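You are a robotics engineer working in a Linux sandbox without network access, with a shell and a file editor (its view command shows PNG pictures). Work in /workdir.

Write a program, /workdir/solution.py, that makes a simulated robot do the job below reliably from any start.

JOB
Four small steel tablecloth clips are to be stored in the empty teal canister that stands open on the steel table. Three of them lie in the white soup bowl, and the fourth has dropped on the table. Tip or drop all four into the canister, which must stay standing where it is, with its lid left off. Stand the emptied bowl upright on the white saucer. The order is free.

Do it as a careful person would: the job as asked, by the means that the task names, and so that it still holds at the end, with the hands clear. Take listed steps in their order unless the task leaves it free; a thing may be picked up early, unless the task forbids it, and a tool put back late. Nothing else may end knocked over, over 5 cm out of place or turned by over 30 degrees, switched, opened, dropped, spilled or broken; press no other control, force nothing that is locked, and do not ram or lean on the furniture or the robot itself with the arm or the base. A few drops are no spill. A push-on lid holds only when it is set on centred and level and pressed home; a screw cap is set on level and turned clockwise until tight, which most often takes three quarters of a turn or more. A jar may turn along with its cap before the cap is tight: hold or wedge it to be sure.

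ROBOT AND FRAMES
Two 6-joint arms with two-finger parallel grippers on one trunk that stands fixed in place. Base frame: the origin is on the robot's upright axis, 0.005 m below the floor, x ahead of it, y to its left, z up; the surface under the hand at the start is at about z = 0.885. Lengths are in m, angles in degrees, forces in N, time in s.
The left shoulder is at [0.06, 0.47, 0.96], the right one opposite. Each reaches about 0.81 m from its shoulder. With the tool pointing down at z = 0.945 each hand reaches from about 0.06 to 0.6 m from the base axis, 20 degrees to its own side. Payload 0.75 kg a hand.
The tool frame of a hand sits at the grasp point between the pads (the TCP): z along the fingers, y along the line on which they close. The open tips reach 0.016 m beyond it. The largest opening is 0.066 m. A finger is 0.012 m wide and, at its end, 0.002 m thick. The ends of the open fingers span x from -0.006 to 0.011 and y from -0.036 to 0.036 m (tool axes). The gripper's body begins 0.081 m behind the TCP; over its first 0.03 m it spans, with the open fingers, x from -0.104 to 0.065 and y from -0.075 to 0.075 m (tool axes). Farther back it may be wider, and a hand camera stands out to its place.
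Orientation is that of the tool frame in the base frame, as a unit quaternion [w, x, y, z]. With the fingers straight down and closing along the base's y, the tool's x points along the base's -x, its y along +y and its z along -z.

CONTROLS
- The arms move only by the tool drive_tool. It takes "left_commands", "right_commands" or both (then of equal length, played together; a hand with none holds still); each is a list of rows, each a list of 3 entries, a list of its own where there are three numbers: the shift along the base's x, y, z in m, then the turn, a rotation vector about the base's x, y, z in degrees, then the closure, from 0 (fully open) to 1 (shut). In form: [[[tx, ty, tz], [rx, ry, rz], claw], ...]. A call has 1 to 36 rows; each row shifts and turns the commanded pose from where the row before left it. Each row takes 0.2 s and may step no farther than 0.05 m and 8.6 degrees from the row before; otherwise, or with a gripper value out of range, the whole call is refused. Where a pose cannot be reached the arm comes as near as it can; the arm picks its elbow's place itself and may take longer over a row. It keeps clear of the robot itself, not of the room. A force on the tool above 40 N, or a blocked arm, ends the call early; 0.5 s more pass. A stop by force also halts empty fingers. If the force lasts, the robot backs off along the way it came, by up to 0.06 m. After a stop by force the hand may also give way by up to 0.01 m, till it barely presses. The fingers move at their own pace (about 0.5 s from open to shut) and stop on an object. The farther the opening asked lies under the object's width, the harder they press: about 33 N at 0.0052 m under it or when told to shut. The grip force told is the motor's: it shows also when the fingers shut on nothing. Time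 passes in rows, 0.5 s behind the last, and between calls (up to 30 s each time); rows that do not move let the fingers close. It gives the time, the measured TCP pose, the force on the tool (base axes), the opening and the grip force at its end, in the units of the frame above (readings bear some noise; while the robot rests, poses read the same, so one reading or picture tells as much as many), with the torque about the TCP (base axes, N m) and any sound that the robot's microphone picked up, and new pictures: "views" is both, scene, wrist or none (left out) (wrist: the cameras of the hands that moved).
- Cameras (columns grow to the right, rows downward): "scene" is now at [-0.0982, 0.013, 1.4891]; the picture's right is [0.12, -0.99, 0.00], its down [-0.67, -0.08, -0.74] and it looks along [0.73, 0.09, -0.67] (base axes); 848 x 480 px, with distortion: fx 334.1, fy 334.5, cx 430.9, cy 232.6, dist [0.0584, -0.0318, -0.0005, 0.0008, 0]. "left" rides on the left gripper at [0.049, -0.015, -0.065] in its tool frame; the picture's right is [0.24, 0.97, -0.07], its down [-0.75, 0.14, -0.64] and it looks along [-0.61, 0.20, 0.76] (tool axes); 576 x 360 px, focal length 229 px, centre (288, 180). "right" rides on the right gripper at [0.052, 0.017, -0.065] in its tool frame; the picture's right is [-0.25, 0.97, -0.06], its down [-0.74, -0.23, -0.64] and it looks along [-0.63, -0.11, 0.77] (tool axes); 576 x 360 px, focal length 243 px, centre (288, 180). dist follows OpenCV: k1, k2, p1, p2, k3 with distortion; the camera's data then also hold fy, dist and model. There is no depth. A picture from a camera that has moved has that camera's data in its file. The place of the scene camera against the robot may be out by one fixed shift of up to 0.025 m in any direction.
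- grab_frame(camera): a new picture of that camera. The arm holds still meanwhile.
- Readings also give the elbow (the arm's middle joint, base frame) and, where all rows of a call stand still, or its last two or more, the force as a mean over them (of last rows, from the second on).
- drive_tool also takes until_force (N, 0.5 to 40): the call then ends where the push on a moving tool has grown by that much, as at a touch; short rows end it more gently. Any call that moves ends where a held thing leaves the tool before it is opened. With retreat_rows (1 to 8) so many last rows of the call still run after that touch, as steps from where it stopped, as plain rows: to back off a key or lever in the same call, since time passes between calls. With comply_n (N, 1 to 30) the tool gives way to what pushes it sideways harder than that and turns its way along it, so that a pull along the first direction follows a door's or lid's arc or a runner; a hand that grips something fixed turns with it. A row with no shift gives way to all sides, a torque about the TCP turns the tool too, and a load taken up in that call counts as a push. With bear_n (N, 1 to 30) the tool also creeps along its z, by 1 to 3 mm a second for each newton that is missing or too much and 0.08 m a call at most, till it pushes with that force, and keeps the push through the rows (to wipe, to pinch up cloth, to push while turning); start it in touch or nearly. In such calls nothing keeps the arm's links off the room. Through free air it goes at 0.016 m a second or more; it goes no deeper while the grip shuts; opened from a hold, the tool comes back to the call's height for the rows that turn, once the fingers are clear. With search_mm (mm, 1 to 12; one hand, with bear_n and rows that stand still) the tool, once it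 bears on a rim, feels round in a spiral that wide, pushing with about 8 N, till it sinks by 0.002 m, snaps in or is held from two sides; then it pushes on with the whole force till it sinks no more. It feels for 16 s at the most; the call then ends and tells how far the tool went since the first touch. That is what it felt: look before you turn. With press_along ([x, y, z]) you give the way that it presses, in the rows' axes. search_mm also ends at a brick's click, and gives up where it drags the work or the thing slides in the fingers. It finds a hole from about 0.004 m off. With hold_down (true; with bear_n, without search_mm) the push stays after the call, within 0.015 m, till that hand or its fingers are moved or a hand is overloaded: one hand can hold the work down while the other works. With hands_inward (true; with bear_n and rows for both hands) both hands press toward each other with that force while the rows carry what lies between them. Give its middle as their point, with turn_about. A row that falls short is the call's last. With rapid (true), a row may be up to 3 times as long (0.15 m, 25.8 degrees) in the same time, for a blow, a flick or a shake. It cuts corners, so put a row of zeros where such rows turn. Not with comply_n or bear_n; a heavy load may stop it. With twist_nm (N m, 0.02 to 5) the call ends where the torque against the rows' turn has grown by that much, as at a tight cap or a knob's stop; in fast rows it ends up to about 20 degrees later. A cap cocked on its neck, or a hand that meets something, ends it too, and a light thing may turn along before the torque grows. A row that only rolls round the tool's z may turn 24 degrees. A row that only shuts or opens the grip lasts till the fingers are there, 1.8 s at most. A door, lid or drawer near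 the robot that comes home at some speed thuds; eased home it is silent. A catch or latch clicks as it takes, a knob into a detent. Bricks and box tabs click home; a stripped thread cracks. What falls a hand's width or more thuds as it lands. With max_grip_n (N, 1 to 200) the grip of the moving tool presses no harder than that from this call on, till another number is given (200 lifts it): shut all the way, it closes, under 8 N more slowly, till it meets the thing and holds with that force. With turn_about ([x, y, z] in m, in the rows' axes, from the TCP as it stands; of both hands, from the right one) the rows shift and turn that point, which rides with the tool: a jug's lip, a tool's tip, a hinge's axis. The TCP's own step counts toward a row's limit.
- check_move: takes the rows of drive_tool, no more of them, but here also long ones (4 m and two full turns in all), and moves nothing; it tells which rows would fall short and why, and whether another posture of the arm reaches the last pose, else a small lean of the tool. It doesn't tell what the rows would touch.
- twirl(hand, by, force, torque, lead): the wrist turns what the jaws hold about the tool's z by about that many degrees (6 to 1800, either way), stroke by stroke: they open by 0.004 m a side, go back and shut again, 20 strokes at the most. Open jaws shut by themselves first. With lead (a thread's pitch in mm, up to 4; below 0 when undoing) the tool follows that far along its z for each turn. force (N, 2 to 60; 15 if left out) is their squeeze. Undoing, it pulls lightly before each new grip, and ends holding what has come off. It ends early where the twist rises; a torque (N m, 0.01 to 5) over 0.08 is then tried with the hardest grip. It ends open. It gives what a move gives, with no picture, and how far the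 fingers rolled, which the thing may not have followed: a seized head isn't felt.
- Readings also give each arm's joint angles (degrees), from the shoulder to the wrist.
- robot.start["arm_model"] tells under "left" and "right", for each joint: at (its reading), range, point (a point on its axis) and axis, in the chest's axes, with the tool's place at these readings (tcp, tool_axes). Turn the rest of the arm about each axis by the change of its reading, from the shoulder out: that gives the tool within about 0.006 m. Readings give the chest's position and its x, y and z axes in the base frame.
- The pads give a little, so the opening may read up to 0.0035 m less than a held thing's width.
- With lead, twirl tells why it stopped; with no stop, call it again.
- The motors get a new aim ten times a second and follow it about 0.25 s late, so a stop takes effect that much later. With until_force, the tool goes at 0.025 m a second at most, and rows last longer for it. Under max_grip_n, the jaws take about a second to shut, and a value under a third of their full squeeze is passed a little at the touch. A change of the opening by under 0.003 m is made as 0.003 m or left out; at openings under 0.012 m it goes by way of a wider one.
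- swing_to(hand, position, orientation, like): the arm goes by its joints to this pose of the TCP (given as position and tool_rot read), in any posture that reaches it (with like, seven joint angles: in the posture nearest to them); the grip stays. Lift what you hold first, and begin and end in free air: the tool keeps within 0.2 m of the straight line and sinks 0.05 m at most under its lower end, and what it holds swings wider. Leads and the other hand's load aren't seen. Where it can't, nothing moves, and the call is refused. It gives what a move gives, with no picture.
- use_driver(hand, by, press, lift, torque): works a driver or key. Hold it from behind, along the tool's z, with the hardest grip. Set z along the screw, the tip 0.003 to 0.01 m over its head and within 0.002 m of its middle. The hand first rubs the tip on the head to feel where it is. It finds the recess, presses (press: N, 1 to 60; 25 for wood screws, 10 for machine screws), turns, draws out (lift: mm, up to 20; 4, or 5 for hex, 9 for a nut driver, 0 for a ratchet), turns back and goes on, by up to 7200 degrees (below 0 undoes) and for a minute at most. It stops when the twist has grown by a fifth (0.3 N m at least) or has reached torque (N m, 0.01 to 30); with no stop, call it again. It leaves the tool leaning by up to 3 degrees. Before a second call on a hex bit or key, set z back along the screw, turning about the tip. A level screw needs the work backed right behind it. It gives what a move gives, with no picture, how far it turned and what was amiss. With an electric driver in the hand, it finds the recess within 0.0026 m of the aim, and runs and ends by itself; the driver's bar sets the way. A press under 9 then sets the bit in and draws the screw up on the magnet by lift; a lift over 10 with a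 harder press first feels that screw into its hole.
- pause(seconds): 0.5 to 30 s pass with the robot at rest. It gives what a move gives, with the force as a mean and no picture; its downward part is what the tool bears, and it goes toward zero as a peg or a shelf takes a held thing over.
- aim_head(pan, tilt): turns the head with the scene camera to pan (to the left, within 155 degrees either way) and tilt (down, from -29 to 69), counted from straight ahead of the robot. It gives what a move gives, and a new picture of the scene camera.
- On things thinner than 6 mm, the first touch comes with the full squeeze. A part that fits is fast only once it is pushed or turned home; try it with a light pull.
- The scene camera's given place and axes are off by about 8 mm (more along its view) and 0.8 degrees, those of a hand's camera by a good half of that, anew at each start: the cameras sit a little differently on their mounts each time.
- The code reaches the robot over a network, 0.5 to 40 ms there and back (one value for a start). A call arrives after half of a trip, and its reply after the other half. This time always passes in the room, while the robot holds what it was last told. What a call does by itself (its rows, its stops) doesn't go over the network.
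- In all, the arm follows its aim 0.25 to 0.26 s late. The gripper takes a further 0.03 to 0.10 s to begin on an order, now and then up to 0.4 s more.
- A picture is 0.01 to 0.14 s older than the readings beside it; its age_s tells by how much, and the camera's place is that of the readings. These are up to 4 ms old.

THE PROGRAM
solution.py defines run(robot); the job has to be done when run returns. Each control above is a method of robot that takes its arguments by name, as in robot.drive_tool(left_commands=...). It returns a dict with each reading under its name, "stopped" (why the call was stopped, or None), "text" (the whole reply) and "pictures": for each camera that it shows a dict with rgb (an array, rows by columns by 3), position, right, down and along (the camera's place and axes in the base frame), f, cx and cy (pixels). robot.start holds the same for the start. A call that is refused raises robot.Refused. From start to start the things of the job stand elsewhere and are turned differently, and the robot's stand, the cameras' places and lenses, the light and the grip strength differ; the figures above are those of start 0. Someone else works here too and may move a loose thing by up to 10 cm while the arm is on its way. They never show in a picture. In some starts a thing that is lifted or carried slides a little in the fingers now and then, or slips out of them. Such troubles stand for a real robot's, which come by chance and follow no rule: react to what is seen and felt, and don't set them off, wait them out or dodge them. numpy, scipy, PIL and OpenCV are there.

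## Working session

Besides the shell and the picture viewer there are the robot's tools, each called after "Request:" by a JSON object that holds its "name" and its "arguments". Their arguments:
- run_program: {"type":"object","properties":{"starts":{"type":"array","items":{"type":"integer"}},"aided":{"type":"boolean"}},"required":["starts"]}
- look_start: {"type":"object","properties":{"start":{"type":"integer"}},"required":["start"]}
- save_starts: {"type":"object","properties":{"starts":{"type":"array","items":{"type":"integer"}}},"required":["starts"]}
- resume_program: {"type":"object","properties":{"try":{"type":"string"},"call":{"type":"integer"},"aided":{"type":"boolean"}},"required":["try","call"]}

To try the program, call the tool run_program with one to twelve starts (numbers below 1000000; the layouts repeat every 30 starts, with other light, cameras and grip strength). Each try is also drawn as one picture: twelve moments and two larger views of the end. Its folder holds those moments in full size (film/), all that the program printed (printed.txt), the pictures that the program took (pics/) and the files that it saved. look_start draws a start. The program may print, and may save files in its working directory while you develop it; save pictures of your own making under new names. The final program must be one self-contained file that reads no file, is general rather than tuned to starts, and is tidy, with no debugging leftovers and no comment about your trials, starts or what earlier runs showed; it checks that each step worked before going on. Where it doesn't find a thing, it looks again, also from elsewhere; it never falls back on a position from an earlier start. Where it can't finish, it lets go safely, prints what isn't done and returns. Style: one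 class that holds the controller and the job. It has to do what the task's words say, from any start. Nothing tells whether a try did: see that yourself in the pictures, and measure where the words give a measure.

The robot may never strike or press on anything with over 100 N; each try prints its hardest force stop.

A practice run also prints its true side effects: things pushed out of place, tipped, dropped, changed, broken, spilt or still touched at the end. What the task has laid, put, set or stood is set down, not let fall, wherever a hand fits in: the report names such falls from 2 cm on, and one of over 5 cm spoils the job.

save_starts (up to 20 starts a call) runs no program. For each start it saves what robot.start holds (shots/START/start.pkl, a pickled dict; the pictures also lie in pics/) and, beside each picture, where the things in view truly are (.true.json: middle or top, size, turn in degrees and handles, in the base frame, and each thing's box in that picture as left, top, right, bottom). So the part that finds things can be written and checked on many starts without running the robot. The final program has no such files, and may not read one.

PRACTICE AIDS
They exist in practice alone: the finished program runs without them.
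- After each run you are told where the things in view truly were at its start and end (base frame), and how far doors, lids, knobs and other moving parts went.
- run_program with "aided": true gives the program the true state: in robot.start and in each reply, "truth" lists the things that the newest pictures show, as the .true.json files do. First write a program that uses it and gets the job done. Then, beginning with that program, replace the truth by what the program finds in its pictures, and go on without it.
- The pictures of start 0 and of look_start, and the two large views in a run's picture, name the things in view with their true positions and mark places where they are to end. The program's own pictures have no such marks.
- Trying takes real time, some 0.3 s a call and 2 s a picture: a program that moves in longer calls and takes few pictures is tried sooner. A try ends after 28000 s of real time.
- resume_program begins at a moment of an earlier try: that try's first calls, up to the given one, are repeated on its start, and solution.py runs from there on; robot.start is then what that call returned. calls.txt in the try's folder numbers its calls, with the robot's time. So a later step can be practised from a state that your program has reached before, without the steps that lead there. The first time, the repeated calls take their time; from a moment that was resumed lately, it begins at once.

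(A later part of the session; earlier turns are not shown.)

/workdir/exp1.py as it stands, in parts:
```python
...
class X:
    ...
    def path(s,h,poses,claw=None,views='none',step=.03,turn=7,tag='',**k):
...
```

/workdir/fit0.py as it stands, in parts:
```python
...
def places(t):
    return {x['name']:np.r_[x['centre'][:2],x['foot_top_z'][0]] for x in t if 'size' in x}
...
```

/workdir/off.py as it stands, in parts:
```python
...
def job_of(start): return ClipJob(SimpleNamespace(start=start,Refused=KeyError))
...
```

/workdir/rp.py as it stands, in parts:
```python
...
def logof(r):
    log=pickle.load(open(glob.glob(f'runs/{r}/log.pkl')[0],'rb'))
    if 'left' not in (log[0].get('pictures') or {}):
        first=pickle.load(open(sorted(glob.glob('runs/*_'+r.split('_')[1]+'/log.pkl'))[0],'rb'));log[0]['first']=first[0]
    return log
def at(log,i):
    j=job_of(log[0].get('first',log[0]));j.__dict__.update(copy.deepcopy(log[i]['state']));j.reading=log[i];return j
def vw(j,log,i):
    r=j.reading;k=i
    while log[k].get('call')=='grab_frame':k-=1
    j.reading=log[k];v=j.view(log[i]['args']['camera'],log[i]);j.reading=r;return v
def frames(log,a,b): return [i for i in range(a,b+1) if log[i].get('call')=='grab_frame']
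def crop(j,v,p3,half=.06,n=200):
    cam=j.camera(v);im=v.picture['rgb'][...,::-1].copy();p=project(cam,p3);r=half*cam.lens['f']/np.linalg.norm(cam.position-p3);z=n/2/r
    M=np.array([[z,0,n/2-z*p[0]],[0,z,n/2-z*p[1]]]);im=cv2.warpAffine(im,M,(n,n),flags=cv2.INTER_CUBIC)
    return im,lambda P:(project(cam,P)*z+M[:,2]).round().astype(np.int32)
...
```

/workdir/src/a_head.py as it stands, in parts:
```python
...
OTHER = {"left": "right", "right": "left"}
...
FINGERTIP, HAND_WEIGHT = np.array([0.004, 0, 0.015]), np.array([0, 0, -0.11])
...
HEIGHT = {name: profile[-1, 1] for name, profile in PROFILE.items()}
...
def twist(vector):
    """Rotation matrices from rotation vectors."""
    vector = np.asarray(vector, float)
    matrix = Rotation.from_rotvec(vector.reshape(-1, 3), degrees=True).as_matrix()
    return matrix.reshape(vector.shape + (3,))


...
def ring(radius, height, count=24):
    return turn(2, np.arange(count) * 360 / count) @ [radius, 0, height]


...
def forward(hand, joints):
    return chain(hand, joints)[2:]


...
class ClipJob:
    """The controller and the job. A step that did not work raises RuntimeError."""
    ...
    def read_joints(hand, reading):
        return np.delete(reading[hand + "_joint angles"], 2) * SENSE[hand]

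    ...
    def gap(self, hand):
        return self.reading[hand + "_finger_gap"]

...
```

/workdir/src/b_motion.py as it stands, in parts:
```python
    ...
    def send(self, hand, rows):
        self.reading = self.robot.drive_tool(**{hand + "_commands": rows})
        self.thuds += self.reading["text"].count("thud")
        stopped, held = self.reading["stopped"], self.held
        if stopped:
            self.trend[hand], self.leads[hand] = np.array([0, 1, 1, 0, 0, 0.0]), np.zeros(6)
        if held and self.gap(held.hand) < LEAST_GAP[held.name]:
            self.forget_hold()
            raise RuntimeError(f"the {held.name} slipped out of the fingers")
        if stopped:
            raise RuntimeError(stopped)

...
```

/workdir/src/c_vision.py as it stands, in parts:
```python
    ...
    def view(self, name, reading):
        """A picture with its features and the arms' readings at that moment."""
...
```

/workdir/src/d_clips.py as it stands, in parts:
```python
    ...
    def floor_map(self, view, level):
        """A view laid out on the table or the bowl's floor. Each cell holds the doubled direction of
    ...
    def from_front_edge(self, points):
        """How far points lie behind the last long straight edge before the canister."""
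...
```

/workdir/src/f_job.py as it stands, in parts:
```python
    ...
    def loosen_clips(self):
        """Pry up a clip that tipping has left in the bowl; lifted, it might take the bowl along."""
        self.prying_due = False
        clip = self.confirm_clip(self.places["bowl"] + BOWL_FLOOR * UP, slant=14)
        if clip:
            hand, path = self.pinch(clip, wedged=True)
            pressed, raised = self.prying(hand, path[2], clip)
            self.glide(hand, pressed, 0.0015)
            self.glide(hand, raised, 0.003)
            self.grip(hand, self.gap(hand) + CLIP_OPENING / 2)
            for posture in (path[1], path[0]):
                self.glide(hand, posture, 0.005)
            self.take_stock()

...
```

View /workdir/v/a.png

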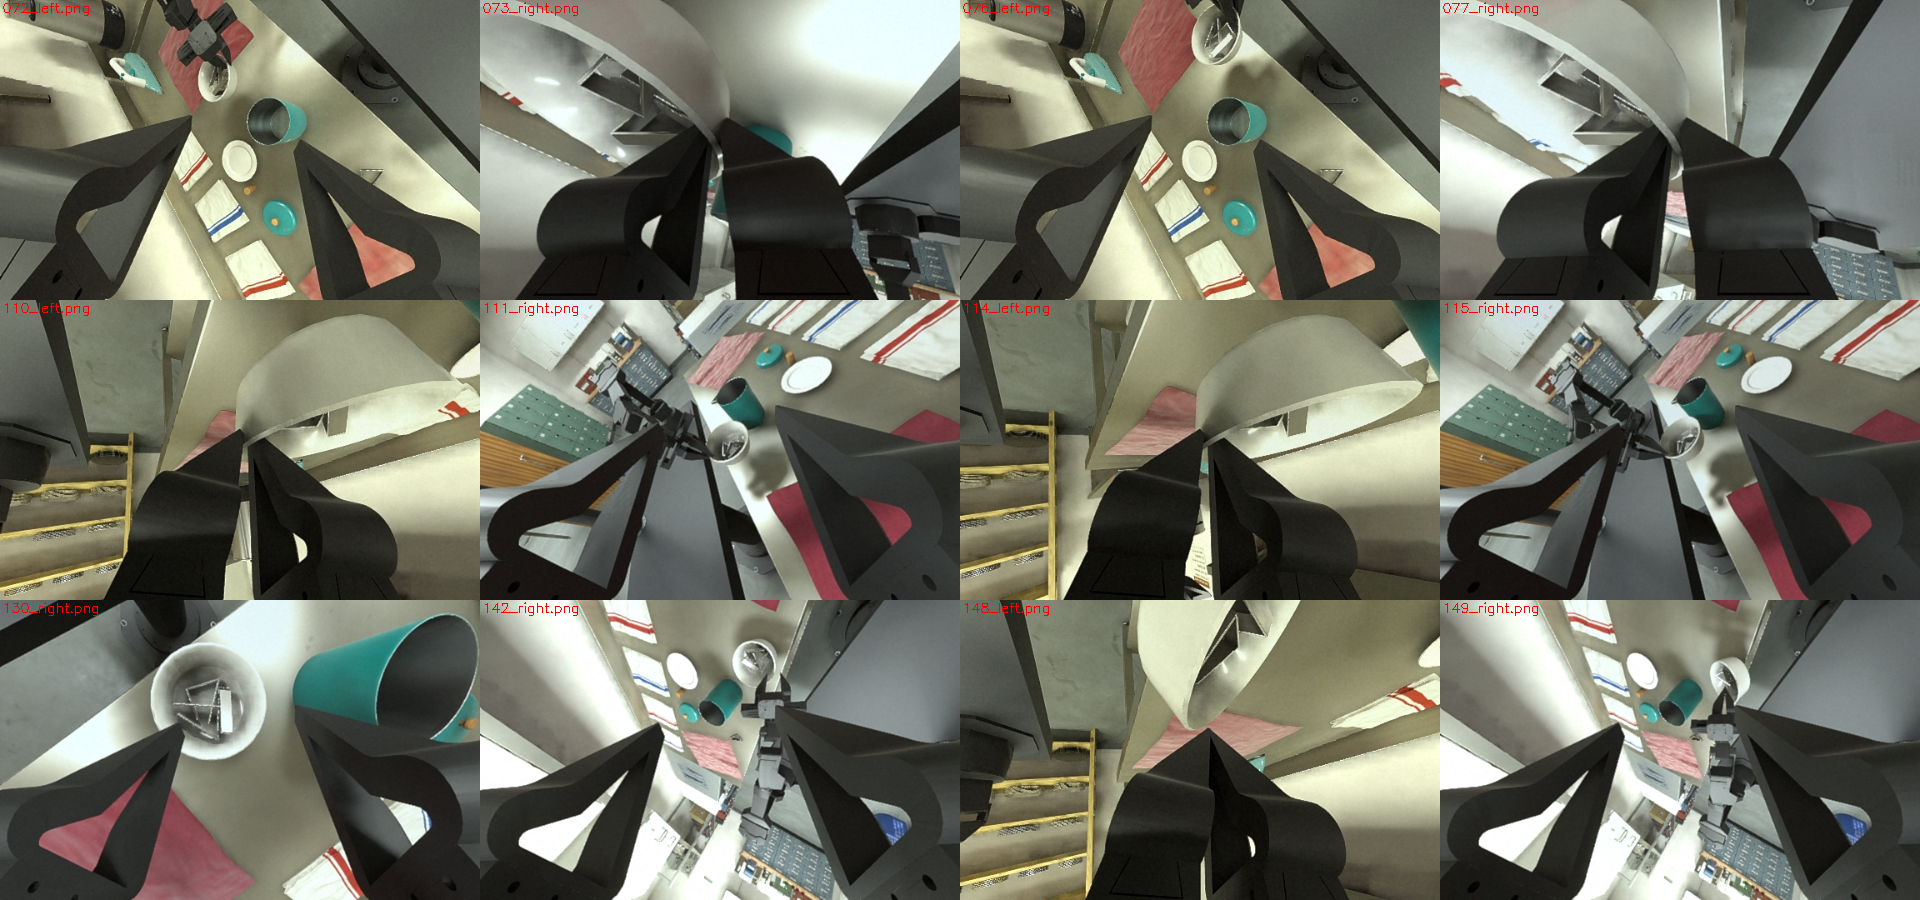

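Request:
{"name": "run_program", "arguments": {"starts": [137,134,138,129]}}

```text
start 137: the program ran to its end; ended at 371 s after 192 calls; force stops 0; side effects: none; picture: runs/033_start137/film.png
truly, at the start (base frame, m): tablecloth clip middle [0.53, -0.074, 0.91], turned -120.0 degrees; canister middle [0.43, 0.117, 0.949], turned 147.0 degrees; tablecloth clip middle [0.515, -0.027, 0.92], turned -170.0 degrees; tablecloth clip middle [0.514, -0.051, 0.896], turned 0.0 degrees; tablecloth clip middle [0.344, 0.346, 0.888], turned 61.0 degrees; soup bowl middle [0.519, -0.051, 0.91], turned -83.0 degrees; saucer middle [0.637, 0.124, 0.889], turned -171.0 degrees; stained napkin middle [0.446, 0.624, 0.883], its own corners [[0.21, 0.7, 0.882], [0.364, 0.39, 0.882], [0.683, 0.546, 0.882], [0.526, 0.862, 0.883]], 99% lying open; napkin middle [0.558, -0.339, 0.882], its own corners [[0.366, -0.158, 0.884], [0.381, -0.522, 0.882], [0.741, -0.513, 0.882], [0.726, -0.15, 0.883]], 100% lying open; lid middle [0.614, 0.343, 0.903], turned -83.0 degrees
truly, at the end (base frame, m): tablecloth clip middle [0.429, 0.113, 0.907], turned -124.0 degrees; canister middle [0.43, 0.117, 0.949], turned 147.0 degrees; tablecloth clip middle [0.427, 0.14, 0.893], turned 134.0 degrees; tablecloth clip middle [0.43, 0.151, 0.92], turned 172.0 degrees; tablecloth clip middle [0.415, 0.102, 0.909], turned -44.0 degrees; soup bowl middle [0.638, 0.122, 0.919], turned -135.0 degrees; saucer middle [0.637, 0.124, 0.889], turned -171.0 degrees; stained napkin middle [0.446, 0.624, 0.883], its own corners [[0.21, 0.7, 0.882], [0.364, 0.39, 0.882], [0.683, 0.546, 0.882], [0.526, 0.862, 0.883]], 99% lying open; napkin middle [0.558, -0.339, 0.882],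 its own corners [[0.366, -0.158, 0.884], [0.381, -0.522, 0.882], [0.741, -0.513, 0.882], [0.726, -0.15, 0.883]], 100% lying open
The bowl stands empty on the saucer, and no clip is to be seen on the table.

start 134: the program ran to its end; ended at 308 s after 165 calls; force stops 0; side effects: none; picture: runs/033_start134/film.png
truly, at the start (base frame, m): tablecloth clip middle [0.464, -0.274, 0.898], turned -132.0 degrees; canister middle [0.352, -0.031, 0.951], turned -100.0 degrees; tablecloth clip middle [0.474, -0.264, 0.911], turned -89.0 degrees; tablecloth clip middle [0.478, -0.247, 0.898], turned -13.0 degrees; tablecloth clip middle [0.378, 0.159, 0.89], turned -85.0 degrees; soup bowl middle [0.459, -0.258, 0.913], turned -95.0 degrees; saucer middle [0.629, -0.174, 0.892], turned 160.0 degrees; stained napkin middle [0.521, 0.418, 0.885], its own corners [[0.305, 0.539, 0.884], [0.395, 0.204, 0.884], [0.738, 0.295, 0.885], [0.647, 0.636, 0.886]], 99% lying open
truly, at the end (base frame, m): tablecloth clip middle [0.371, -0.029, 0.904], turned -63.0 degrees; canister middle [0.352, -0.031, 0.951], turned -100.0 degrees; tablecloth clip middle [0.344, -0.035, 0.894], turned 171.0 degrees; tablecloth clip middle [0.355, 0.005, 0.898], turned 33.0 degrees; tablecloth clip middle [0.339, -0.056, 0.917], turned 141.0 degrees; soup bowl middle [0.632, -0.17, 0.922], turned -82.0 degrees; saucer middle [0.629, -0.174, 0.892], turned 160.0 degrees; napkin middle [0.44, -0.548, 0.884], its own corners [[0.288, -0.333, 0.886], [0.23, -0.692, 0.885], [0.585, -0.755, 0.885], [0.642, -0.396, 0.885]], 100% lying open; stained napkin middle [0.521, 0.418, 0.885], its own corners [[0.305, 0.539, 0.884], [0.395, 0.204, 0.884], [0.738, 0.295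, 0.885], [0.647, 0.636, 0.886]], 99% lying open
truly, parts that move: iron heat dial turns from 0 (shut) to 270 (open) degrees: 0 at the start, 0 to 0 on the way, 0 at the end
The bowl stands empty on the saucer, and no clip is to be seen on the table.

start 138: the program ran to its end; ended at 287 s after 149 calls; force stops 0; side effects: none; picture: runs/033_start138/film.png
truly, at the start (base frame, m): tablecloth clip middle [0.574, -0.282, 0.91], turned -103.0 degrees; canister middle [0.435, -0.017, 0.949], turned -164.0 degrees; tablecloth clip middle [0.551, -0.246, 0.922], turned -125.0 degrees; tablecloth clip middle [0.558, -0.267, 0.897], turned 13.0 degrees; tablecloth clip middle [0.35, 0.135, 0.889], turned -30.0 degrees; soup bowl middle [0.558, -0.265, 0.91], turned -84.0 degrees; saucer middle [0.698, -0.172, 0.89], turned -170.0 degrees; stained napkin middle [0.489, 0.411, 0.883], its own corners [[0.253, 0.488, 0.882], [0.406, 0.177, 0.882], [0.725, 0.332, 0.883], [0.57, 0.649, 0.884]], 99% lying open
truly, at the end (base frame, m): tablecloth clip middle [0.399, -0.005, 0.912], turned 98.0 degrees; canister middle [0.434, -0.017, 0.949], turned -164.0 degrees; tablecloth clip middle [0.446, 0.014, 0.912], turned 69.0 degrees; tablecloth clip middle [0.423, -0.02, 0.893], turned 64.0 degrees; tablecloth clip middle [0.445, -0.029, 0.906], turned 126.0 degrees; soup bowl middle [0.699, -0.168, 0.919], turned -156.0 degrees; saucer middle [0.698, -0.172, 0.89], turned -170.0 degrees; stained napkin middle [0.489, 0.411, 0.883], its own corners [[0.253, 0.488, 0.882], [0.406, 0.177, 0.882], [0.725, 0.332, 0.883], [0.57, 0.649, 0.884]], 99% lying open; napkin middle [0.595, -0.553, 0.882], its own corners [[0.404, -0.371, 0.884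], [0.417, -0.735, 0.883], [0.777, -0.728, 0.882], [0.764, -0.365, 0.883]], 100% lying open
The bowl stands empty on the saucer, and no clip is to be seen on the table.

start 129: the program ran to its end; ended at 309 s after 155 calls; force stops 0; side effects: none; picture: runs/033_start129/film.png
truly, at the start (base frame, m): tablecloth clip middle [0.535, 0.112, 0.917], turned -119.0 degrees; canister middle [0.404, 0.271, 0.948], turned 94.0 degrees; tablecloth clip middle [0.562, 0.132, 0.909], turned -65.0 degrees; tablecloth clip middle [0.534, 0.131, 0.895], turned 51.0 degrees; tablecloth clip middle [0.518, 0.397, 0.887], turned 61.0 degrees; soup bowl middle [0.54, 0.13, 0.91], turned -95.0 degrees; saucer middle [0.72, 0.253, 0.889], turned -87.0 degrees
truly, at the end (base frame, m): tablecloth clip middle [0.379, 0.294, 0.891], turned -168.0 degrees; canister middle [0.403, 0.271, 0.948], turned 93.0 degrees; tablecloth clip middle [0.385, 0.245, 0.891], turned -175.0 degrees; tablecloth clip middle [0.415, 0.261, 0.903], turned 126.0 degrees; tablecloth clip middle [0.423, 0.268, 0.906], turned -26.0 degrees; soup bowl middle [0.725, 0.254, 0.919], turned -125.0 degrees; saucer middle [0.72, 0.253, 0.889], turned -87.0 degrees
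The bowl stands empty on the saucer, and no clip is to be seen on the table.
```

```bash
cd /workdir && grep -vE "fit |drive (travel|park)" runs/033_start137/trace.txt | sed -n 1,75p | cut -c1-170; cat off.py; cat gaps.py; cat ed.py
```

```text
[0] > get_bearings
[1]    grip ('right', 0.066) 0.0659 0.0
[2]    grip ('left', 0.066) 0.0659 0.1
[34]    calibrate {scene:0.9907,left:0.8896,right:0.9303} 2.4s
[35]    follow 0.0005 0.0s
[36]    grip ('right', 0.066) 0.0659 0.1
[37]    grip ('left', 0.066) 0.0659 0.0
[38]    follow 0.0001 0.0s
[42]    follow 0.0021 0.0s
[42]    grip ('left', 0.066) 0.0659 0.1
[44]    grip ('right', 0.066) 0.0659 0.1
[44]    look_into arr(1619, 3) 0.2s
[44] > take_bowl
[44]    plan_bowl [<hand=right foot=[0.02, -0.041, 0.055]>,[arr(3, 6)]] 0.1s
[46]    grip ('right', 0.03) 0.03 0.0
[49]    follow 0.0025 0.0s
[50]     drive glide right err [ 1.1 -0.1 -1.1] [-0.1  0.3 -0.4 -0.1  0.3 -0.2] h 0.079 gap 0.03 F 17
[52]    follow 0.0001 0.0s
[53]     drive glide right err [-0.8 -0.9 -0.5] [-0.  -0.2  0.5  0.1 -0.4 -0.2] h 0.044 gap 0.03 F 18
[54]    grip ('right', 0) 0.0044 19.7
[55]     drive glide right err [-1.6 -0.   0.4] [ 0.1 -0.  -0.1  0.1  0.5  0.9] h 0.069 gap 0.0042 F 12
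[56]     drive glide right err [ 0.3  0.3 -0.3] [ 0.   0.1 -0.1 -0.  -0.  -0.3] h 0.119 gap 0.0042 F 22
[59]    check_hold 0.0097 0.7s
[59]    follow 0 0.0s
[59] > pour
[59]    hold_is_poor False 0.0s
[59] > hand_over
[63]    check_hold 0.0022 0.6s
[63]    follow 0 0.0s
[64]     drive glide right err [ 1.6 -0.8 -1.6] [-0.1  0.2 -0.1 -0.3  0.1  0.3] h 0.066 gap 0.0042 F 15
[65]     drive glide right err [0.1 0.8 0.9] [-0.  -0.1  0.1  0.  -0.4 -0.5] h 0.043 gap 0.0042 F 8
[66]     drive glide right err [0.4 1.6 6.7] [ 0.1 -0.6 -0.3 -0.1  0.1 -0.2] h 0.043 gap 0.0042 F 7
[67]    grip ('right', 0.015199999999999998) 0.0151 0.1
[68]    grip ('right', 0.026099999999999998) 0.026 0.0
[69]     drive glide right err [-0.6 -0.1 -1.4] [ 0.   0.1 -0.   0.2  0.1  0. ] h 0.109 gap 0.026 F 7
[70]    grip ('left', 0.066) 0.0659 0.0
[72]    grip ('right', 0.066) 0.0659 0.1
[73]    follow 0.0023 0.0s
[76]    follow 0.0026 0.0s
[76]    grip ('left', 0.066) 0.0659 0.1
[77]    grip ('right', 0.066) 0.0659 0.1
[77]    look_into arr(1960, 3) 0.2s
[77] > take_bowl
[77]    plan_bowl [<hand=left foot=[0.029, 0.041, 0.051]>,[arr(3, 6),arr(3, 6),arr(10, 6)]] 0.2s
[79]    grip ('left', 0.03) 0.03 0.1
[82]    follow 0.0032 0.1s
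[83]     drive glide left err [ 1.2 -0.5 -1.1] [ 0.1  0.2 -0.1 -0.1 -0.2  0.4] h 0.076 gap 0.03 F 18
[85]    follow 0.0006 0.0s
[86]     drive glide left err [ 1.  -1.2  0.2] [ 0.   0.4 -0.7 -0.1  0.5  0. ] h 0.044 gap 0.03 F 9
[87]    grip ('left', 0) 0.0042 20.2
[88]     drive glide left err [-1.3  2.3 -4.5] [ 0.  -0.2  1.1  0.  -0.6 -0.5] h 0.064 gap 0.0042 F 14
[89]     drive glide left err [-1.6 -1.3  1.9] [-0.3  0.1 -0.4  0.3  0.4 -0.1] h 0.121 gap 0.0042 F 23
[92]    check_hold 0.0062 0.7s
[92]    follow 0 0.0s
[92] > pour
[92]    hold_is_poor False 0.0s
[96]    check_hold 0.0023 0.7s
[96]    follow 0.0016 0.0s
[96]    hold_is_poor False 0.0s
[97]     drive settle left err [-0.4  0.8  1.3] [-0.1 -0.1 -0.1  0.3  0.4  0.3] h 0.208 gap 0.0042 F 21
[98]     drive pour left err [ 0.4  1.2 -1.9] [ 0.1  0.   0.2 -0.   0.2 -0. ] h 0.231 gap 0.0042 F 21
[99]     drive pour left err [ 1.4 -0.4  2.5] [ 0.1 -0.  -0.2 -0.3 -0.3  0.3] h 0.247 gap 0.0042 F 3
[102]    check_hold 0.0028 0.7s
[102]    follow 0.0020 0.0s
[102]    hold_is_poor False 0.0s
[103]     drive pour left err [-1.4  0.  -0.8] [-0.1 -0.1  0.2  0.1 -0.  -0.4] h 0.252 gap 0.0042 F 3
[104]     drive pour left err [ 1.2 -0.3 -0.5] [ 0.   0.2 -0.2  0.  -0.1  0.3] h 0.257 gap 0.0042 F 2
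[105]    ! None ['heard: thud, thud']
[105]     drive pour left err [-0.6  0.9  1.6] [ 0.1 -0.3  0.2 -0.1  0.  -0.2] h 0.260 gap 0.0042 F 2
[106]     drive pour left err [-0.1 -1.3 -0.7] [-0.2  0.3 -0.3 -0.1  0.1  0. ] h 0.249 gap 0.0042 F 3
[107]     drive pour left err [ 0.8  0.2 -0. ] [ 0.1  0.1 -0.3  0.1  0.  -0.4] h 0.237 gap 0.0042 F 4
[108]     drive pour left err [ 0.8  0.5 -1.4] [ 0.1  0.1  0.1 -0.1  0.   0.2] h 0.236 gap 0.0042 F 10
[109]     drive pour left err [-0.7 -0.7  1.5] [-0.1  0.1 -0.5 -0.1  0.4 -0. ] h 0.229 gap 0.0042 F 21
[112]    check_hold 0.0131 0.7s
[112]    follow 0 0.0s
import glob,time
from dev import *
np.set_printoptions(linewidth=200,suppress=True)
exec(''.join(open(f).read() for f in sorted(glob.glob('/workdir/src/[a-y]_*.py'))))
def job_of(start): return ClipJob(SimpleNamespace(start=start,Refused=KeyError))
def view_of(j,o,n): j.reading=o; return j.view(n,o)
def truth_places(t): return {x['name'].split()[-1]:np.r_[x['centre'][:2],x['foot_top_z'][0]] for x in t if 'size' in x}
from rp import *
import re
for a in sys.argv[1:]:
  for r in sorted(glob.glob(f'runs/{a}*/log.pkl'),key=lambda s:int(re.search(r'start(\d+)',s).group(1))):
    r=r.split('/')[1];log=logof(r);j=job_of(log[0]);out=[];last=None
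    for i,e in enumerate(log):
        st=e.get('state')
        if e.get('call')!='drive_tool': continue
        h=st['held']
        if not h: last=None;continue
        g=e[h.hand+'_finger_gap']*1000;q=j.read_joints(h.hand,e)+st['errors'][h.hand][:6];tilt=np.degrees(np.arccos((forward(h.hand,q)[1]@h.axes)[2,2]))
        if last is None: out.append('| %s%s F%.0f %.1f'%(h.name[0],int(np.degrees(np.arcsin(h.axes[2,1])).round()) if h.name=='bowl' else '',e[h.hand+'_grasp_force'],g));last=g
        if abs(g-last)>.45: out.append('%s%.0f:%.1f'%(e['stack'][3][:2]+e['stack'][-3][:2],tilt,g));last=g
    print(r,*out)
import re
def sub(f,a,b,n=1):
    s=open('/workdir/src/'+f).read();assert s.count(a)>=1,(f,a);assert n==0 or s.count(a)==n,(s.count(a),a)
    open('/workdir/src/'+f,'w').write(s.replace(a,b))
def method(f,name,new):
    s=open('/workdir/src/'+f).read()
    m=re.search(r'(    @staticmethod\n)?    def '+name+r'\(.*?\n(?=\n    (def |@|# -)|\n\ndef |\n?\Z)',s,re.S);assert m,name
    open('/workdir/src/'+f,'w').write(s[:m.start()]+new+s[m.end()+(not new):])
```

```bash
cd /workdir && cat > edge.py <<'E'
from rp import *
import re
for pat in sys.argv[1:]:
  for r in sorted(glob.glob(f'runs/{pat}*/log.pkl'),key=lambda s:int(re.search(r'start(\d+)',s).group(1))):
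    r=r.split('/')[1];log=logof(r)
    i=next(i for i,e in enumerate(log) if e.get('call')=='grab_frame' and 'take_stock' in e['stack'])
    j=at(log,i);ov=j.floor_map(vw(j,log,i),j.table);j.overview=ov
    P=np.array([[0,0,0],[0,1,0.]]);d=j.from_front_edge(P);f=lambda p:p[...,0]+d[0]+(d[1]-d[0])*p[...,1]
    s=f'{r} edge {-d[0]:.3f} {d[0]-d[1]:.2f} can {f(j.places["canister"]):.3f} bowl {f(j.places["bowl"]):.3f} |';cur=None
    for k,e in enumerate(log[1:],1):
        h=e['state']['held']
        if h and e['call']=='drive_tool' and h.hand+'_commands' in e['args']:
            q=ClipJob.read_joints(h.hand,e)+e['state']['errors'][h.hand][:6];t,a=forward(h.hand,q);pts=[t+a@h.middle]
            for row in e['args'][h.hand+'_commands'][::-1]:
                t=t-row[0];a=twist(row[1]).T@a;pts.append(t+a@h.middle)
            m=f(np.array(pts)).min()
            bite=HEIGHT["bowl"] - (FINGERTIP - h.foot) @ h.axes[:, 2]
            if cur is None: cur=[h.name[0]+h.hand[0],m,e['stack'][2],[]]
            if m<cur[1]: cur[1:3]=m,e['stack'][2]
            if h.name=='bowl' and (not cur[3] or cur[3][-1]!=round(bite*1000)): cur[3].append(round(bite*1000))
        elif not h and cur: s+=f' {cur[0]} {cur[1]:.3f} {cur[2][:5]} {cur[3] or ""}';cur=None
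    print(s.replace(', ',' '))
E
python3 edge.py 019 020 027 033
```

```text
019_start69 edge 0.299 0.08 can 0.083 bowl 0.228 | bl 0.062 next_ [27 28 27 22 27 31] cl 0.081 next_ 
019_start72 edge 0.251 -0.02 can 0.153 bowl 0.228 | bl 0.179 next_ [28 8] bl 0.054 next_ [27 24 25 21 22 21] cl 0.149 next_ 
019_start78 edge 0.297 -0.12 can 0.137 bowl 0.232 | br 0.014 next_ [27 26 22 26] cl 0.062 next_ 
019_start81 edge 0.210 0.02 can 0.140 bowl 0.230 | br 0.142 next_ [27 29 27] cl 0.136 next_ 
019_start84 edge 0.284 -0.10 can 0.128 bowl 0.230 | br 0.186 next_ [27 3] br 0.130 next_ [27 28 26] cl 0.076 next_ 
019_start85 edge 0.243 -0.05 can 0.079 bowl 0.230 | br 0.086 next_ [27 25 27 21] cl 0.075 next_ 
019_start86 edge 0.279 -0.06 can 0.130 bowl 0.231 | br 0.168 next_ [27 24 25 5 24 25] br 0.123 next_ [27 28 25 29 28 24 25] cl 0.048 next_ 
019_start87 edge 0.267 0.03 can 0.160 bowl 0.231 | br 0.164 next_ [27 23 24 32 28 29] cl 0.149 next_ 
019_start89 edge 0.257 -0.09 can 0.121 bowl 0.230 | br 0.004 next_ [28 30 28 23 29 31] bl 0.077 next_ [27 19 28 27] cl 0.115 next_ 
019_start90 edge 0.236 -0.03 can 0.050 bowl 0.227 | br -0.043 next_ [27 28 21 23] cl 0.036 next_ 
019_start91 edge 0.303 0.03 can 0.164 bowl 0.229 | br 0.044 next_ [28 30 29 18 30 29] cl 0.050 next_  cr 0.039 next_ 
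019_start92 edge 0.296 -0.12 can 0.094 bowl 0.231 | br 0.099 next_ [27 25 27 24 27 26] cl 0.044 next_  cl 0.034 next_ 
020_start93 edge 0.255 -0.06 can 0.167 bowl 0.229 | br 0.169 next_ [27 24 27 28 31] cl 0.094 next_ 
020_start94 edge 0.233 0.04 can 0.094 bowl 0.228 | br -0.027 next_ [27 26 30 23 27] bl 0.056 next_ [28 29] cl 0.091 next_ 
020_start95 edge 0.249 -0.04 can 0.184 bowl 0.228 | bl 0.183 next_ [27 28 19 27 29] cl 0.178 next_ 
020_start96 edge 0.255 0.08 can 0.105 bowl 0.230 | br 0.011 next_ [28 26 24 18 24 23] cr 0.100 next_ 
020_start97 edge 0.255 0.09 can 0.198 bowl 0.228 | br 0.202 next_ [27 30 28 34 30 27] cl 0.133 next_ 
020_start98 edge 0.245 0.05 can 0.088 bowl 0.229 | br -0.035 next_ [28 30 29 25 28 24] cl 0.086 next_ 
020_start99 edge 0.297 0.08 can 0.084 bowl 0.231 | bl 0.065 next_ [27 32 26 25 26] cl 0.080 next_ 
020_start100 edge 0.273 -0.05 can 0.113 bowl 0.230 | br 0.119 next_ [26 25 26 25 27] cl 0.107 next_ 
020_start101 edge 0.246 -0.08 can 0.143 bowl 0.229 | br 0.146 next_ [28 30 18 29 18] br 0.019 next_ [27 22 24 22] br 0.017 next_ [27 26 31 25 28] br 0.369 next_ [27 15 13 8] br 0.138 next_ [27 28 25 28 26 11 24] br 0.410 next_ [27] br 0.366 next_ [26 13 24] br 0.134 next_ [26 23 21 26 23 25] cl 0.141 next_ 
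020_start102 edge 0.251 -0.02 can 0.153 bowl 0.228 | bl 0.064 next_ [28 29 25 28 27] cl 0.152 next_ 
020_start103 edge 0.242 0.01 can 0.078 bowl 0.229 | br 0.086 next_ [27 26 32 27 29] cl 0.074 next_ 
020_start114 edge 0.285 -0.10 can 0.128 bowl 0.231 | br 0.153 next_ [27 24 20 10 22 25] br 0.127 next_ [27 26 24 23 25 29] cr 0.046 next_ 
027_start104 edge 0.248 0.09 can 0.104 bowl 0.230 | br -0.019 next_ [27 29 25 28] br 0.062 next_ [27 25 26 25 26] br -0.019 next_ [27 29 14 28 24] br -0.009 next_ [27 25 27 19 27 29] br 0.072 next_ [28 30 29] cl 0.103 next_ 
027_start105 edge 0.276 -0.08 can 0.169 bowl 0.229 | br 0.175 next_ [27 25 27 25 28 32 36] cl 0.130 next_ 
027_start106 edge 0.375 -0.11 can 0.086 bowl 0.232 | bl 0.002 next_ [27 28 22 29 30] cl 0.082 next_ 
027_start107 edge 0.285 -0.12 can 0.162 bowl 0.231 | br 0.053 next_ [28 25 29] bl 0.018 next_ [27 29 27 25 31 30] cl 0.100 next_ 
027_start108 edge 0.299 -0.12 can 0.136 bowl 0.230 | br 0.012 next_ [27 28 26 22 28 25] cl 0.060 next_ 
027_start109 edge 0.216 0.00 can 0.085 bowl 0.229 | br -0.046 next_ [27 29 24 27 26] cl 0.082 next_ 
027_start110 edge 0.251 0.05 can 0.123 bowl 0.230 | br 0.128 next_ [26 27 26 19 26 24] cl 0.117 next_ 
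027_start111 edge 0.210 0.02 can 0.139 bowl 0.229 | br 0.140 next_ [27 29 28 26 29 31] cl 0.137 next_ 
027_start112 edge 0.282 -0.11 can 0.140 bowl 0.232 | br 0.137 next_ [27 24 23 25 24 26] cl 0.035 next_  cl 0.027 next_ 
027_start113 edge 0.264 0.06 can 0.098 bowl 0.228 | br -0.024 next_ [27 30 29 32 28 27] cl 0.022 next_ 
027_start115 edge 0.243 -0.05 can 0.079 bowl 0.230 | br 0.084 next_ [27 26 27 25 26] cl 0.073 next_ 
027_start118 edge 0.279 -0.12 can 0.109 bowl 0.230 | br 0.054 next_ [28 29 31] bl -0.080 next_ [27 25 26 24 26 24] cl 0.107 next_ 
033_start129 edge 0.300 0.08 can 0.083 bowl 0.229 | bl 0.065 next_ [27 31 25 20 26 27] cl 0.082 next_ 
033_start134 edge 0.248 0.08 can 0.104 bowl 0.229 | br -0.021 next_ [27 31 29 21 29 26] cl 0.102 next_ 
033_start137 edge 0.287 -0.10 can 0.161 bowl 0.230 | br 0.054 next_ [28 29] bl 0.031 next_ [27 23 22 20 27 22] cl 0.098 next_ 
033_start138 edge 0.297 -0.12 can 0.136 bowl 0.230 | br 0.141 next_ [27 26 27 28 29] cl 0.056 next_ 
```

```bash
cd /workdir && cat > own.py <<'E'
import sys,glob,cv2,numpy as np,os
rows=[]
for a in sys.argv[1:]:
    r,hand=a.split(':');fs={os.path.basename(f)[:-4]:f for f in glob.glob(f'runs/{r}/pics/*.png')};ims=[]
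    for n in range(400):
        if f'{n:03d}_scene' in fs and f'{n+1:03d}_left' in fs and f'{n+2:03d}_right' in fs:
            im=cv2.resize(cv2.imread(fs[f'{n+1+(hand=="right"):03d}_{hand}'])[:260],(240,108),interpolation=cv2.INTER_AREA);cv2.putText(im,f'{r[9:]} {n}',(2,102),0,.4,(0,0,255));ims.append(im)
    ims=ims[:16];ims+=[ims[0]*0]*(-len(ims)%8);rows+=[np.hstack(ims[k:k+8]) for k in range(0,len(ims),8)]
cv2.imwrite('v/a.png',np.vstack(rows))
E
python3 own.py 028_start129:left 028_start127:right 032_start138:right 032_start137:left 033_start137:left 032_start134:right 028_start122:right
```

```text
(no output)
```

View /workdir/v/a.png

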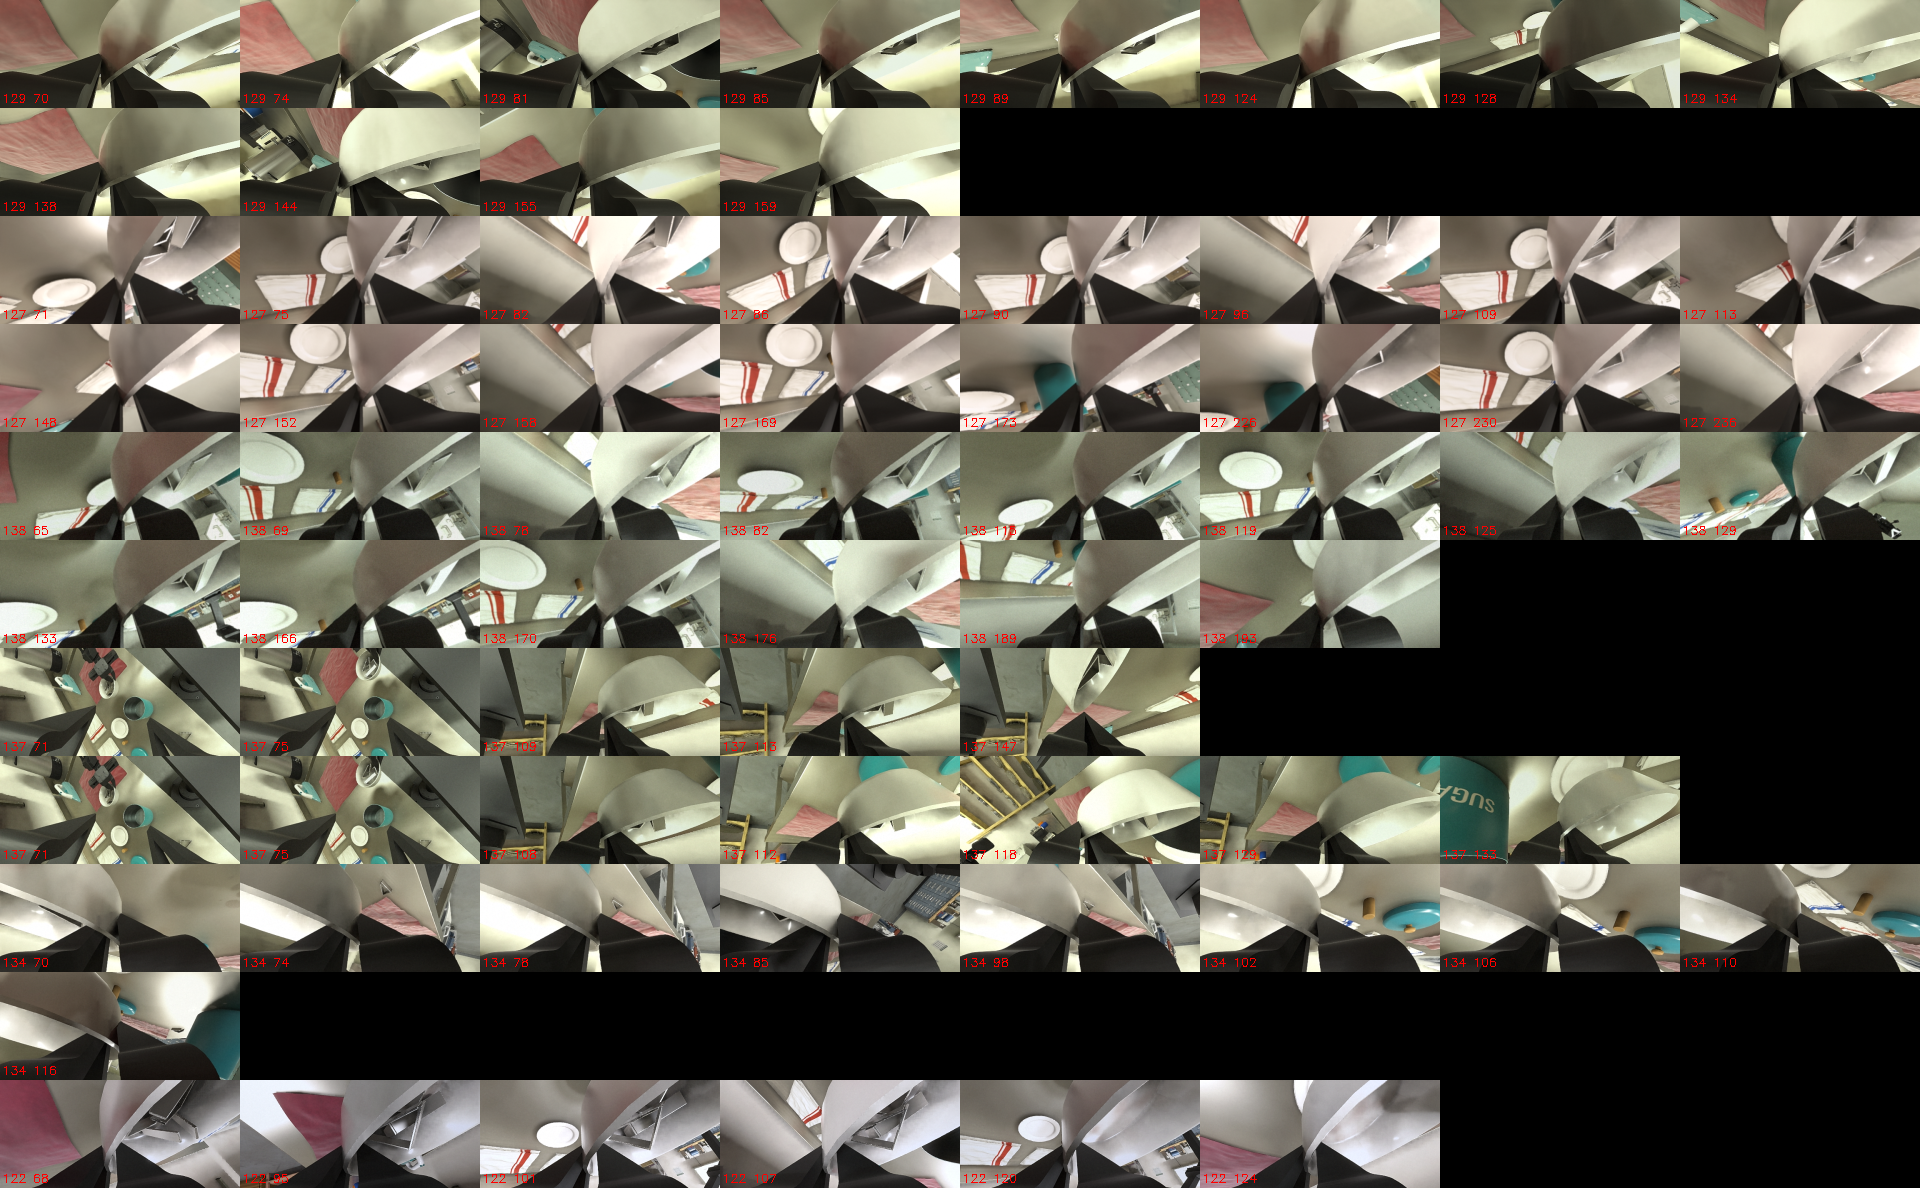

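```bash
cd /workdir && nproc && ls -d runs/*/log.pkl | cut -d/ -f2 | tr '\n' ' ' | sed 's/_start/:/g' && cat > hc.py <<'E'
from rp import *
import re
def checks(r):
    log=logof(r);out=[];seq=None
    for i,e in enumerate(log):
        st=e.get('state')
        if not(st and st['held'] and st['held'].name=='bowl'):
            seq=None;continue
        if e.get('call')=='grab_frame' and e['args']['camera']=='scene' and i+3<len(log):
            fr=frames(log,i,i+2)
            if len(fr)<3: continue
            if seq is None: seq=[];out.append(seq)
            seq.append(dict(r=r,i=i,state=st,reading={k:v for k,v in log[i-1].items() if k not in('state','args','pictures')},pics={log[m]['args']['camera']:log[m]['pictures'][log[m]['args']['camera']] for m in fr},after=log[i+3]['state']['held'],stack=e['stack'],truth=e.get('truth')))
    return log[0].get('first',log[0]),out
if __name__=='__main__':
    import os;os.makedirs('hc',exist_ok=True)
    for a in sys.argv[1:]:
        for r in glob.glob(f'runs/{a}*/log.pkl'):
            r=r.split('/')[1]
            try: c=checks(r)
            except Exception as e: print(r,e);continue
            if c[1]: pickle.dump(c,open(f'hc/{r}.pkl','wb'))
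E
python3 hc.py 01 020 027 033; ls hc | wc -l
```

```text
2
003:0 004:11 004:3 004:8 005:0 005:5 006:1 006:10 006:2 006:22 006:29 006:4 007:33 007:36 007:37 007:38 007:39 007:41 007:42 007:43 007:44 007:45 007:46 007:47 008:22 009:47 010:44 011:44 012:1 012:10 012:22 012:23 012:28 012:4 012:44 012:47 013:64 013:66 013:67 013:69 013:70 013:72 013:78 013:79 013:80 013:81 013:83 013:88 014:81 015:69 015:72 015:78 015:79 015:81 016:69 017:72 018:81 019:69 019:72 019:78 019:81 019:84 019:85 019:86 019:87 019:89 019:90 019:91 019:92 020:100 020:101 020:102 020:103 020:114 020:93 020:94 020:95 020:96 020:97 020:98 020:99 021:101 022:101 023:101 024:101 025:101 026:101 027:104 027:105 027:106 027:107 027:108 027:109 027:110 027:111 027:112 027:113 027:115 027:118 033:129 033:134 033:137 033:138 49
```

```bash
cd /workdir && cat > hv.py <<'E'
from rp import *
def load(r):
    first,seqs=pickle.load(open(f'hc/{r}.pkl','rb'));return job_of(first),seqs
def put(j,c):
    j.__dict__.update(copy.deepcopy(c['state']));j.reading=c['reading']
    return [j.view(n,{'pictures':c['pics']}) for n in ('scene',j.held.hand,OTHER[j.held.hand])]
def bite(h): return round(1000*(HEIGHT["bowl"] - (FINGERTIP - h.foot) @ h.axes[:, 2]))
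def draw(j,views,hs,t):
    tcp,tool=j.tool(j.held.hand);row=[]
    for v in views:
        im,pr=crop(j,v,tcp+tool@hs[0].middle,.1,250)
        for x,col in zip(hs,((0,255,0),(0,0,255))):
            for p in pr(tcp+(x.foot+np.vstack([ring(.062,.055,50),ring(.0516,.0128,24)])@x.axes.T)@tool.T): cv2.circle(im,tuple(map(int,p)),1,col,-1)
        row.append(im)
    cv2.putText(row[0],t,(2,12),0,.45,(255,0,0));return np.hstack(row)
if __name__=='__main__':
    ims=[]
    for r in sys.argv[1:]:
        j,seqs=load(r)
        for seq in seqs:
            for c in seq:
                if c['after'] and bite(c['after'])<16:
                    v=put(j,c);ims.append(draw(j,v,[j.held,c['after']],f"{r[9:]} {c['i']} {bite(j.held)}>{bite(c['after'])} gap {j.gap(j.held.hand)}"))
    ims+=[ims[0]*0]*(len(ims)%2)
    cv2.imwrite('v/a.png',np.vstack([np.hstack(ims[k:k+2]) for k in range(0,len(ims),2)]))
E
python3 hv.py 019_start84 019_start86 020_start114 027_start104 020_start101
```

```text
(no output)
```

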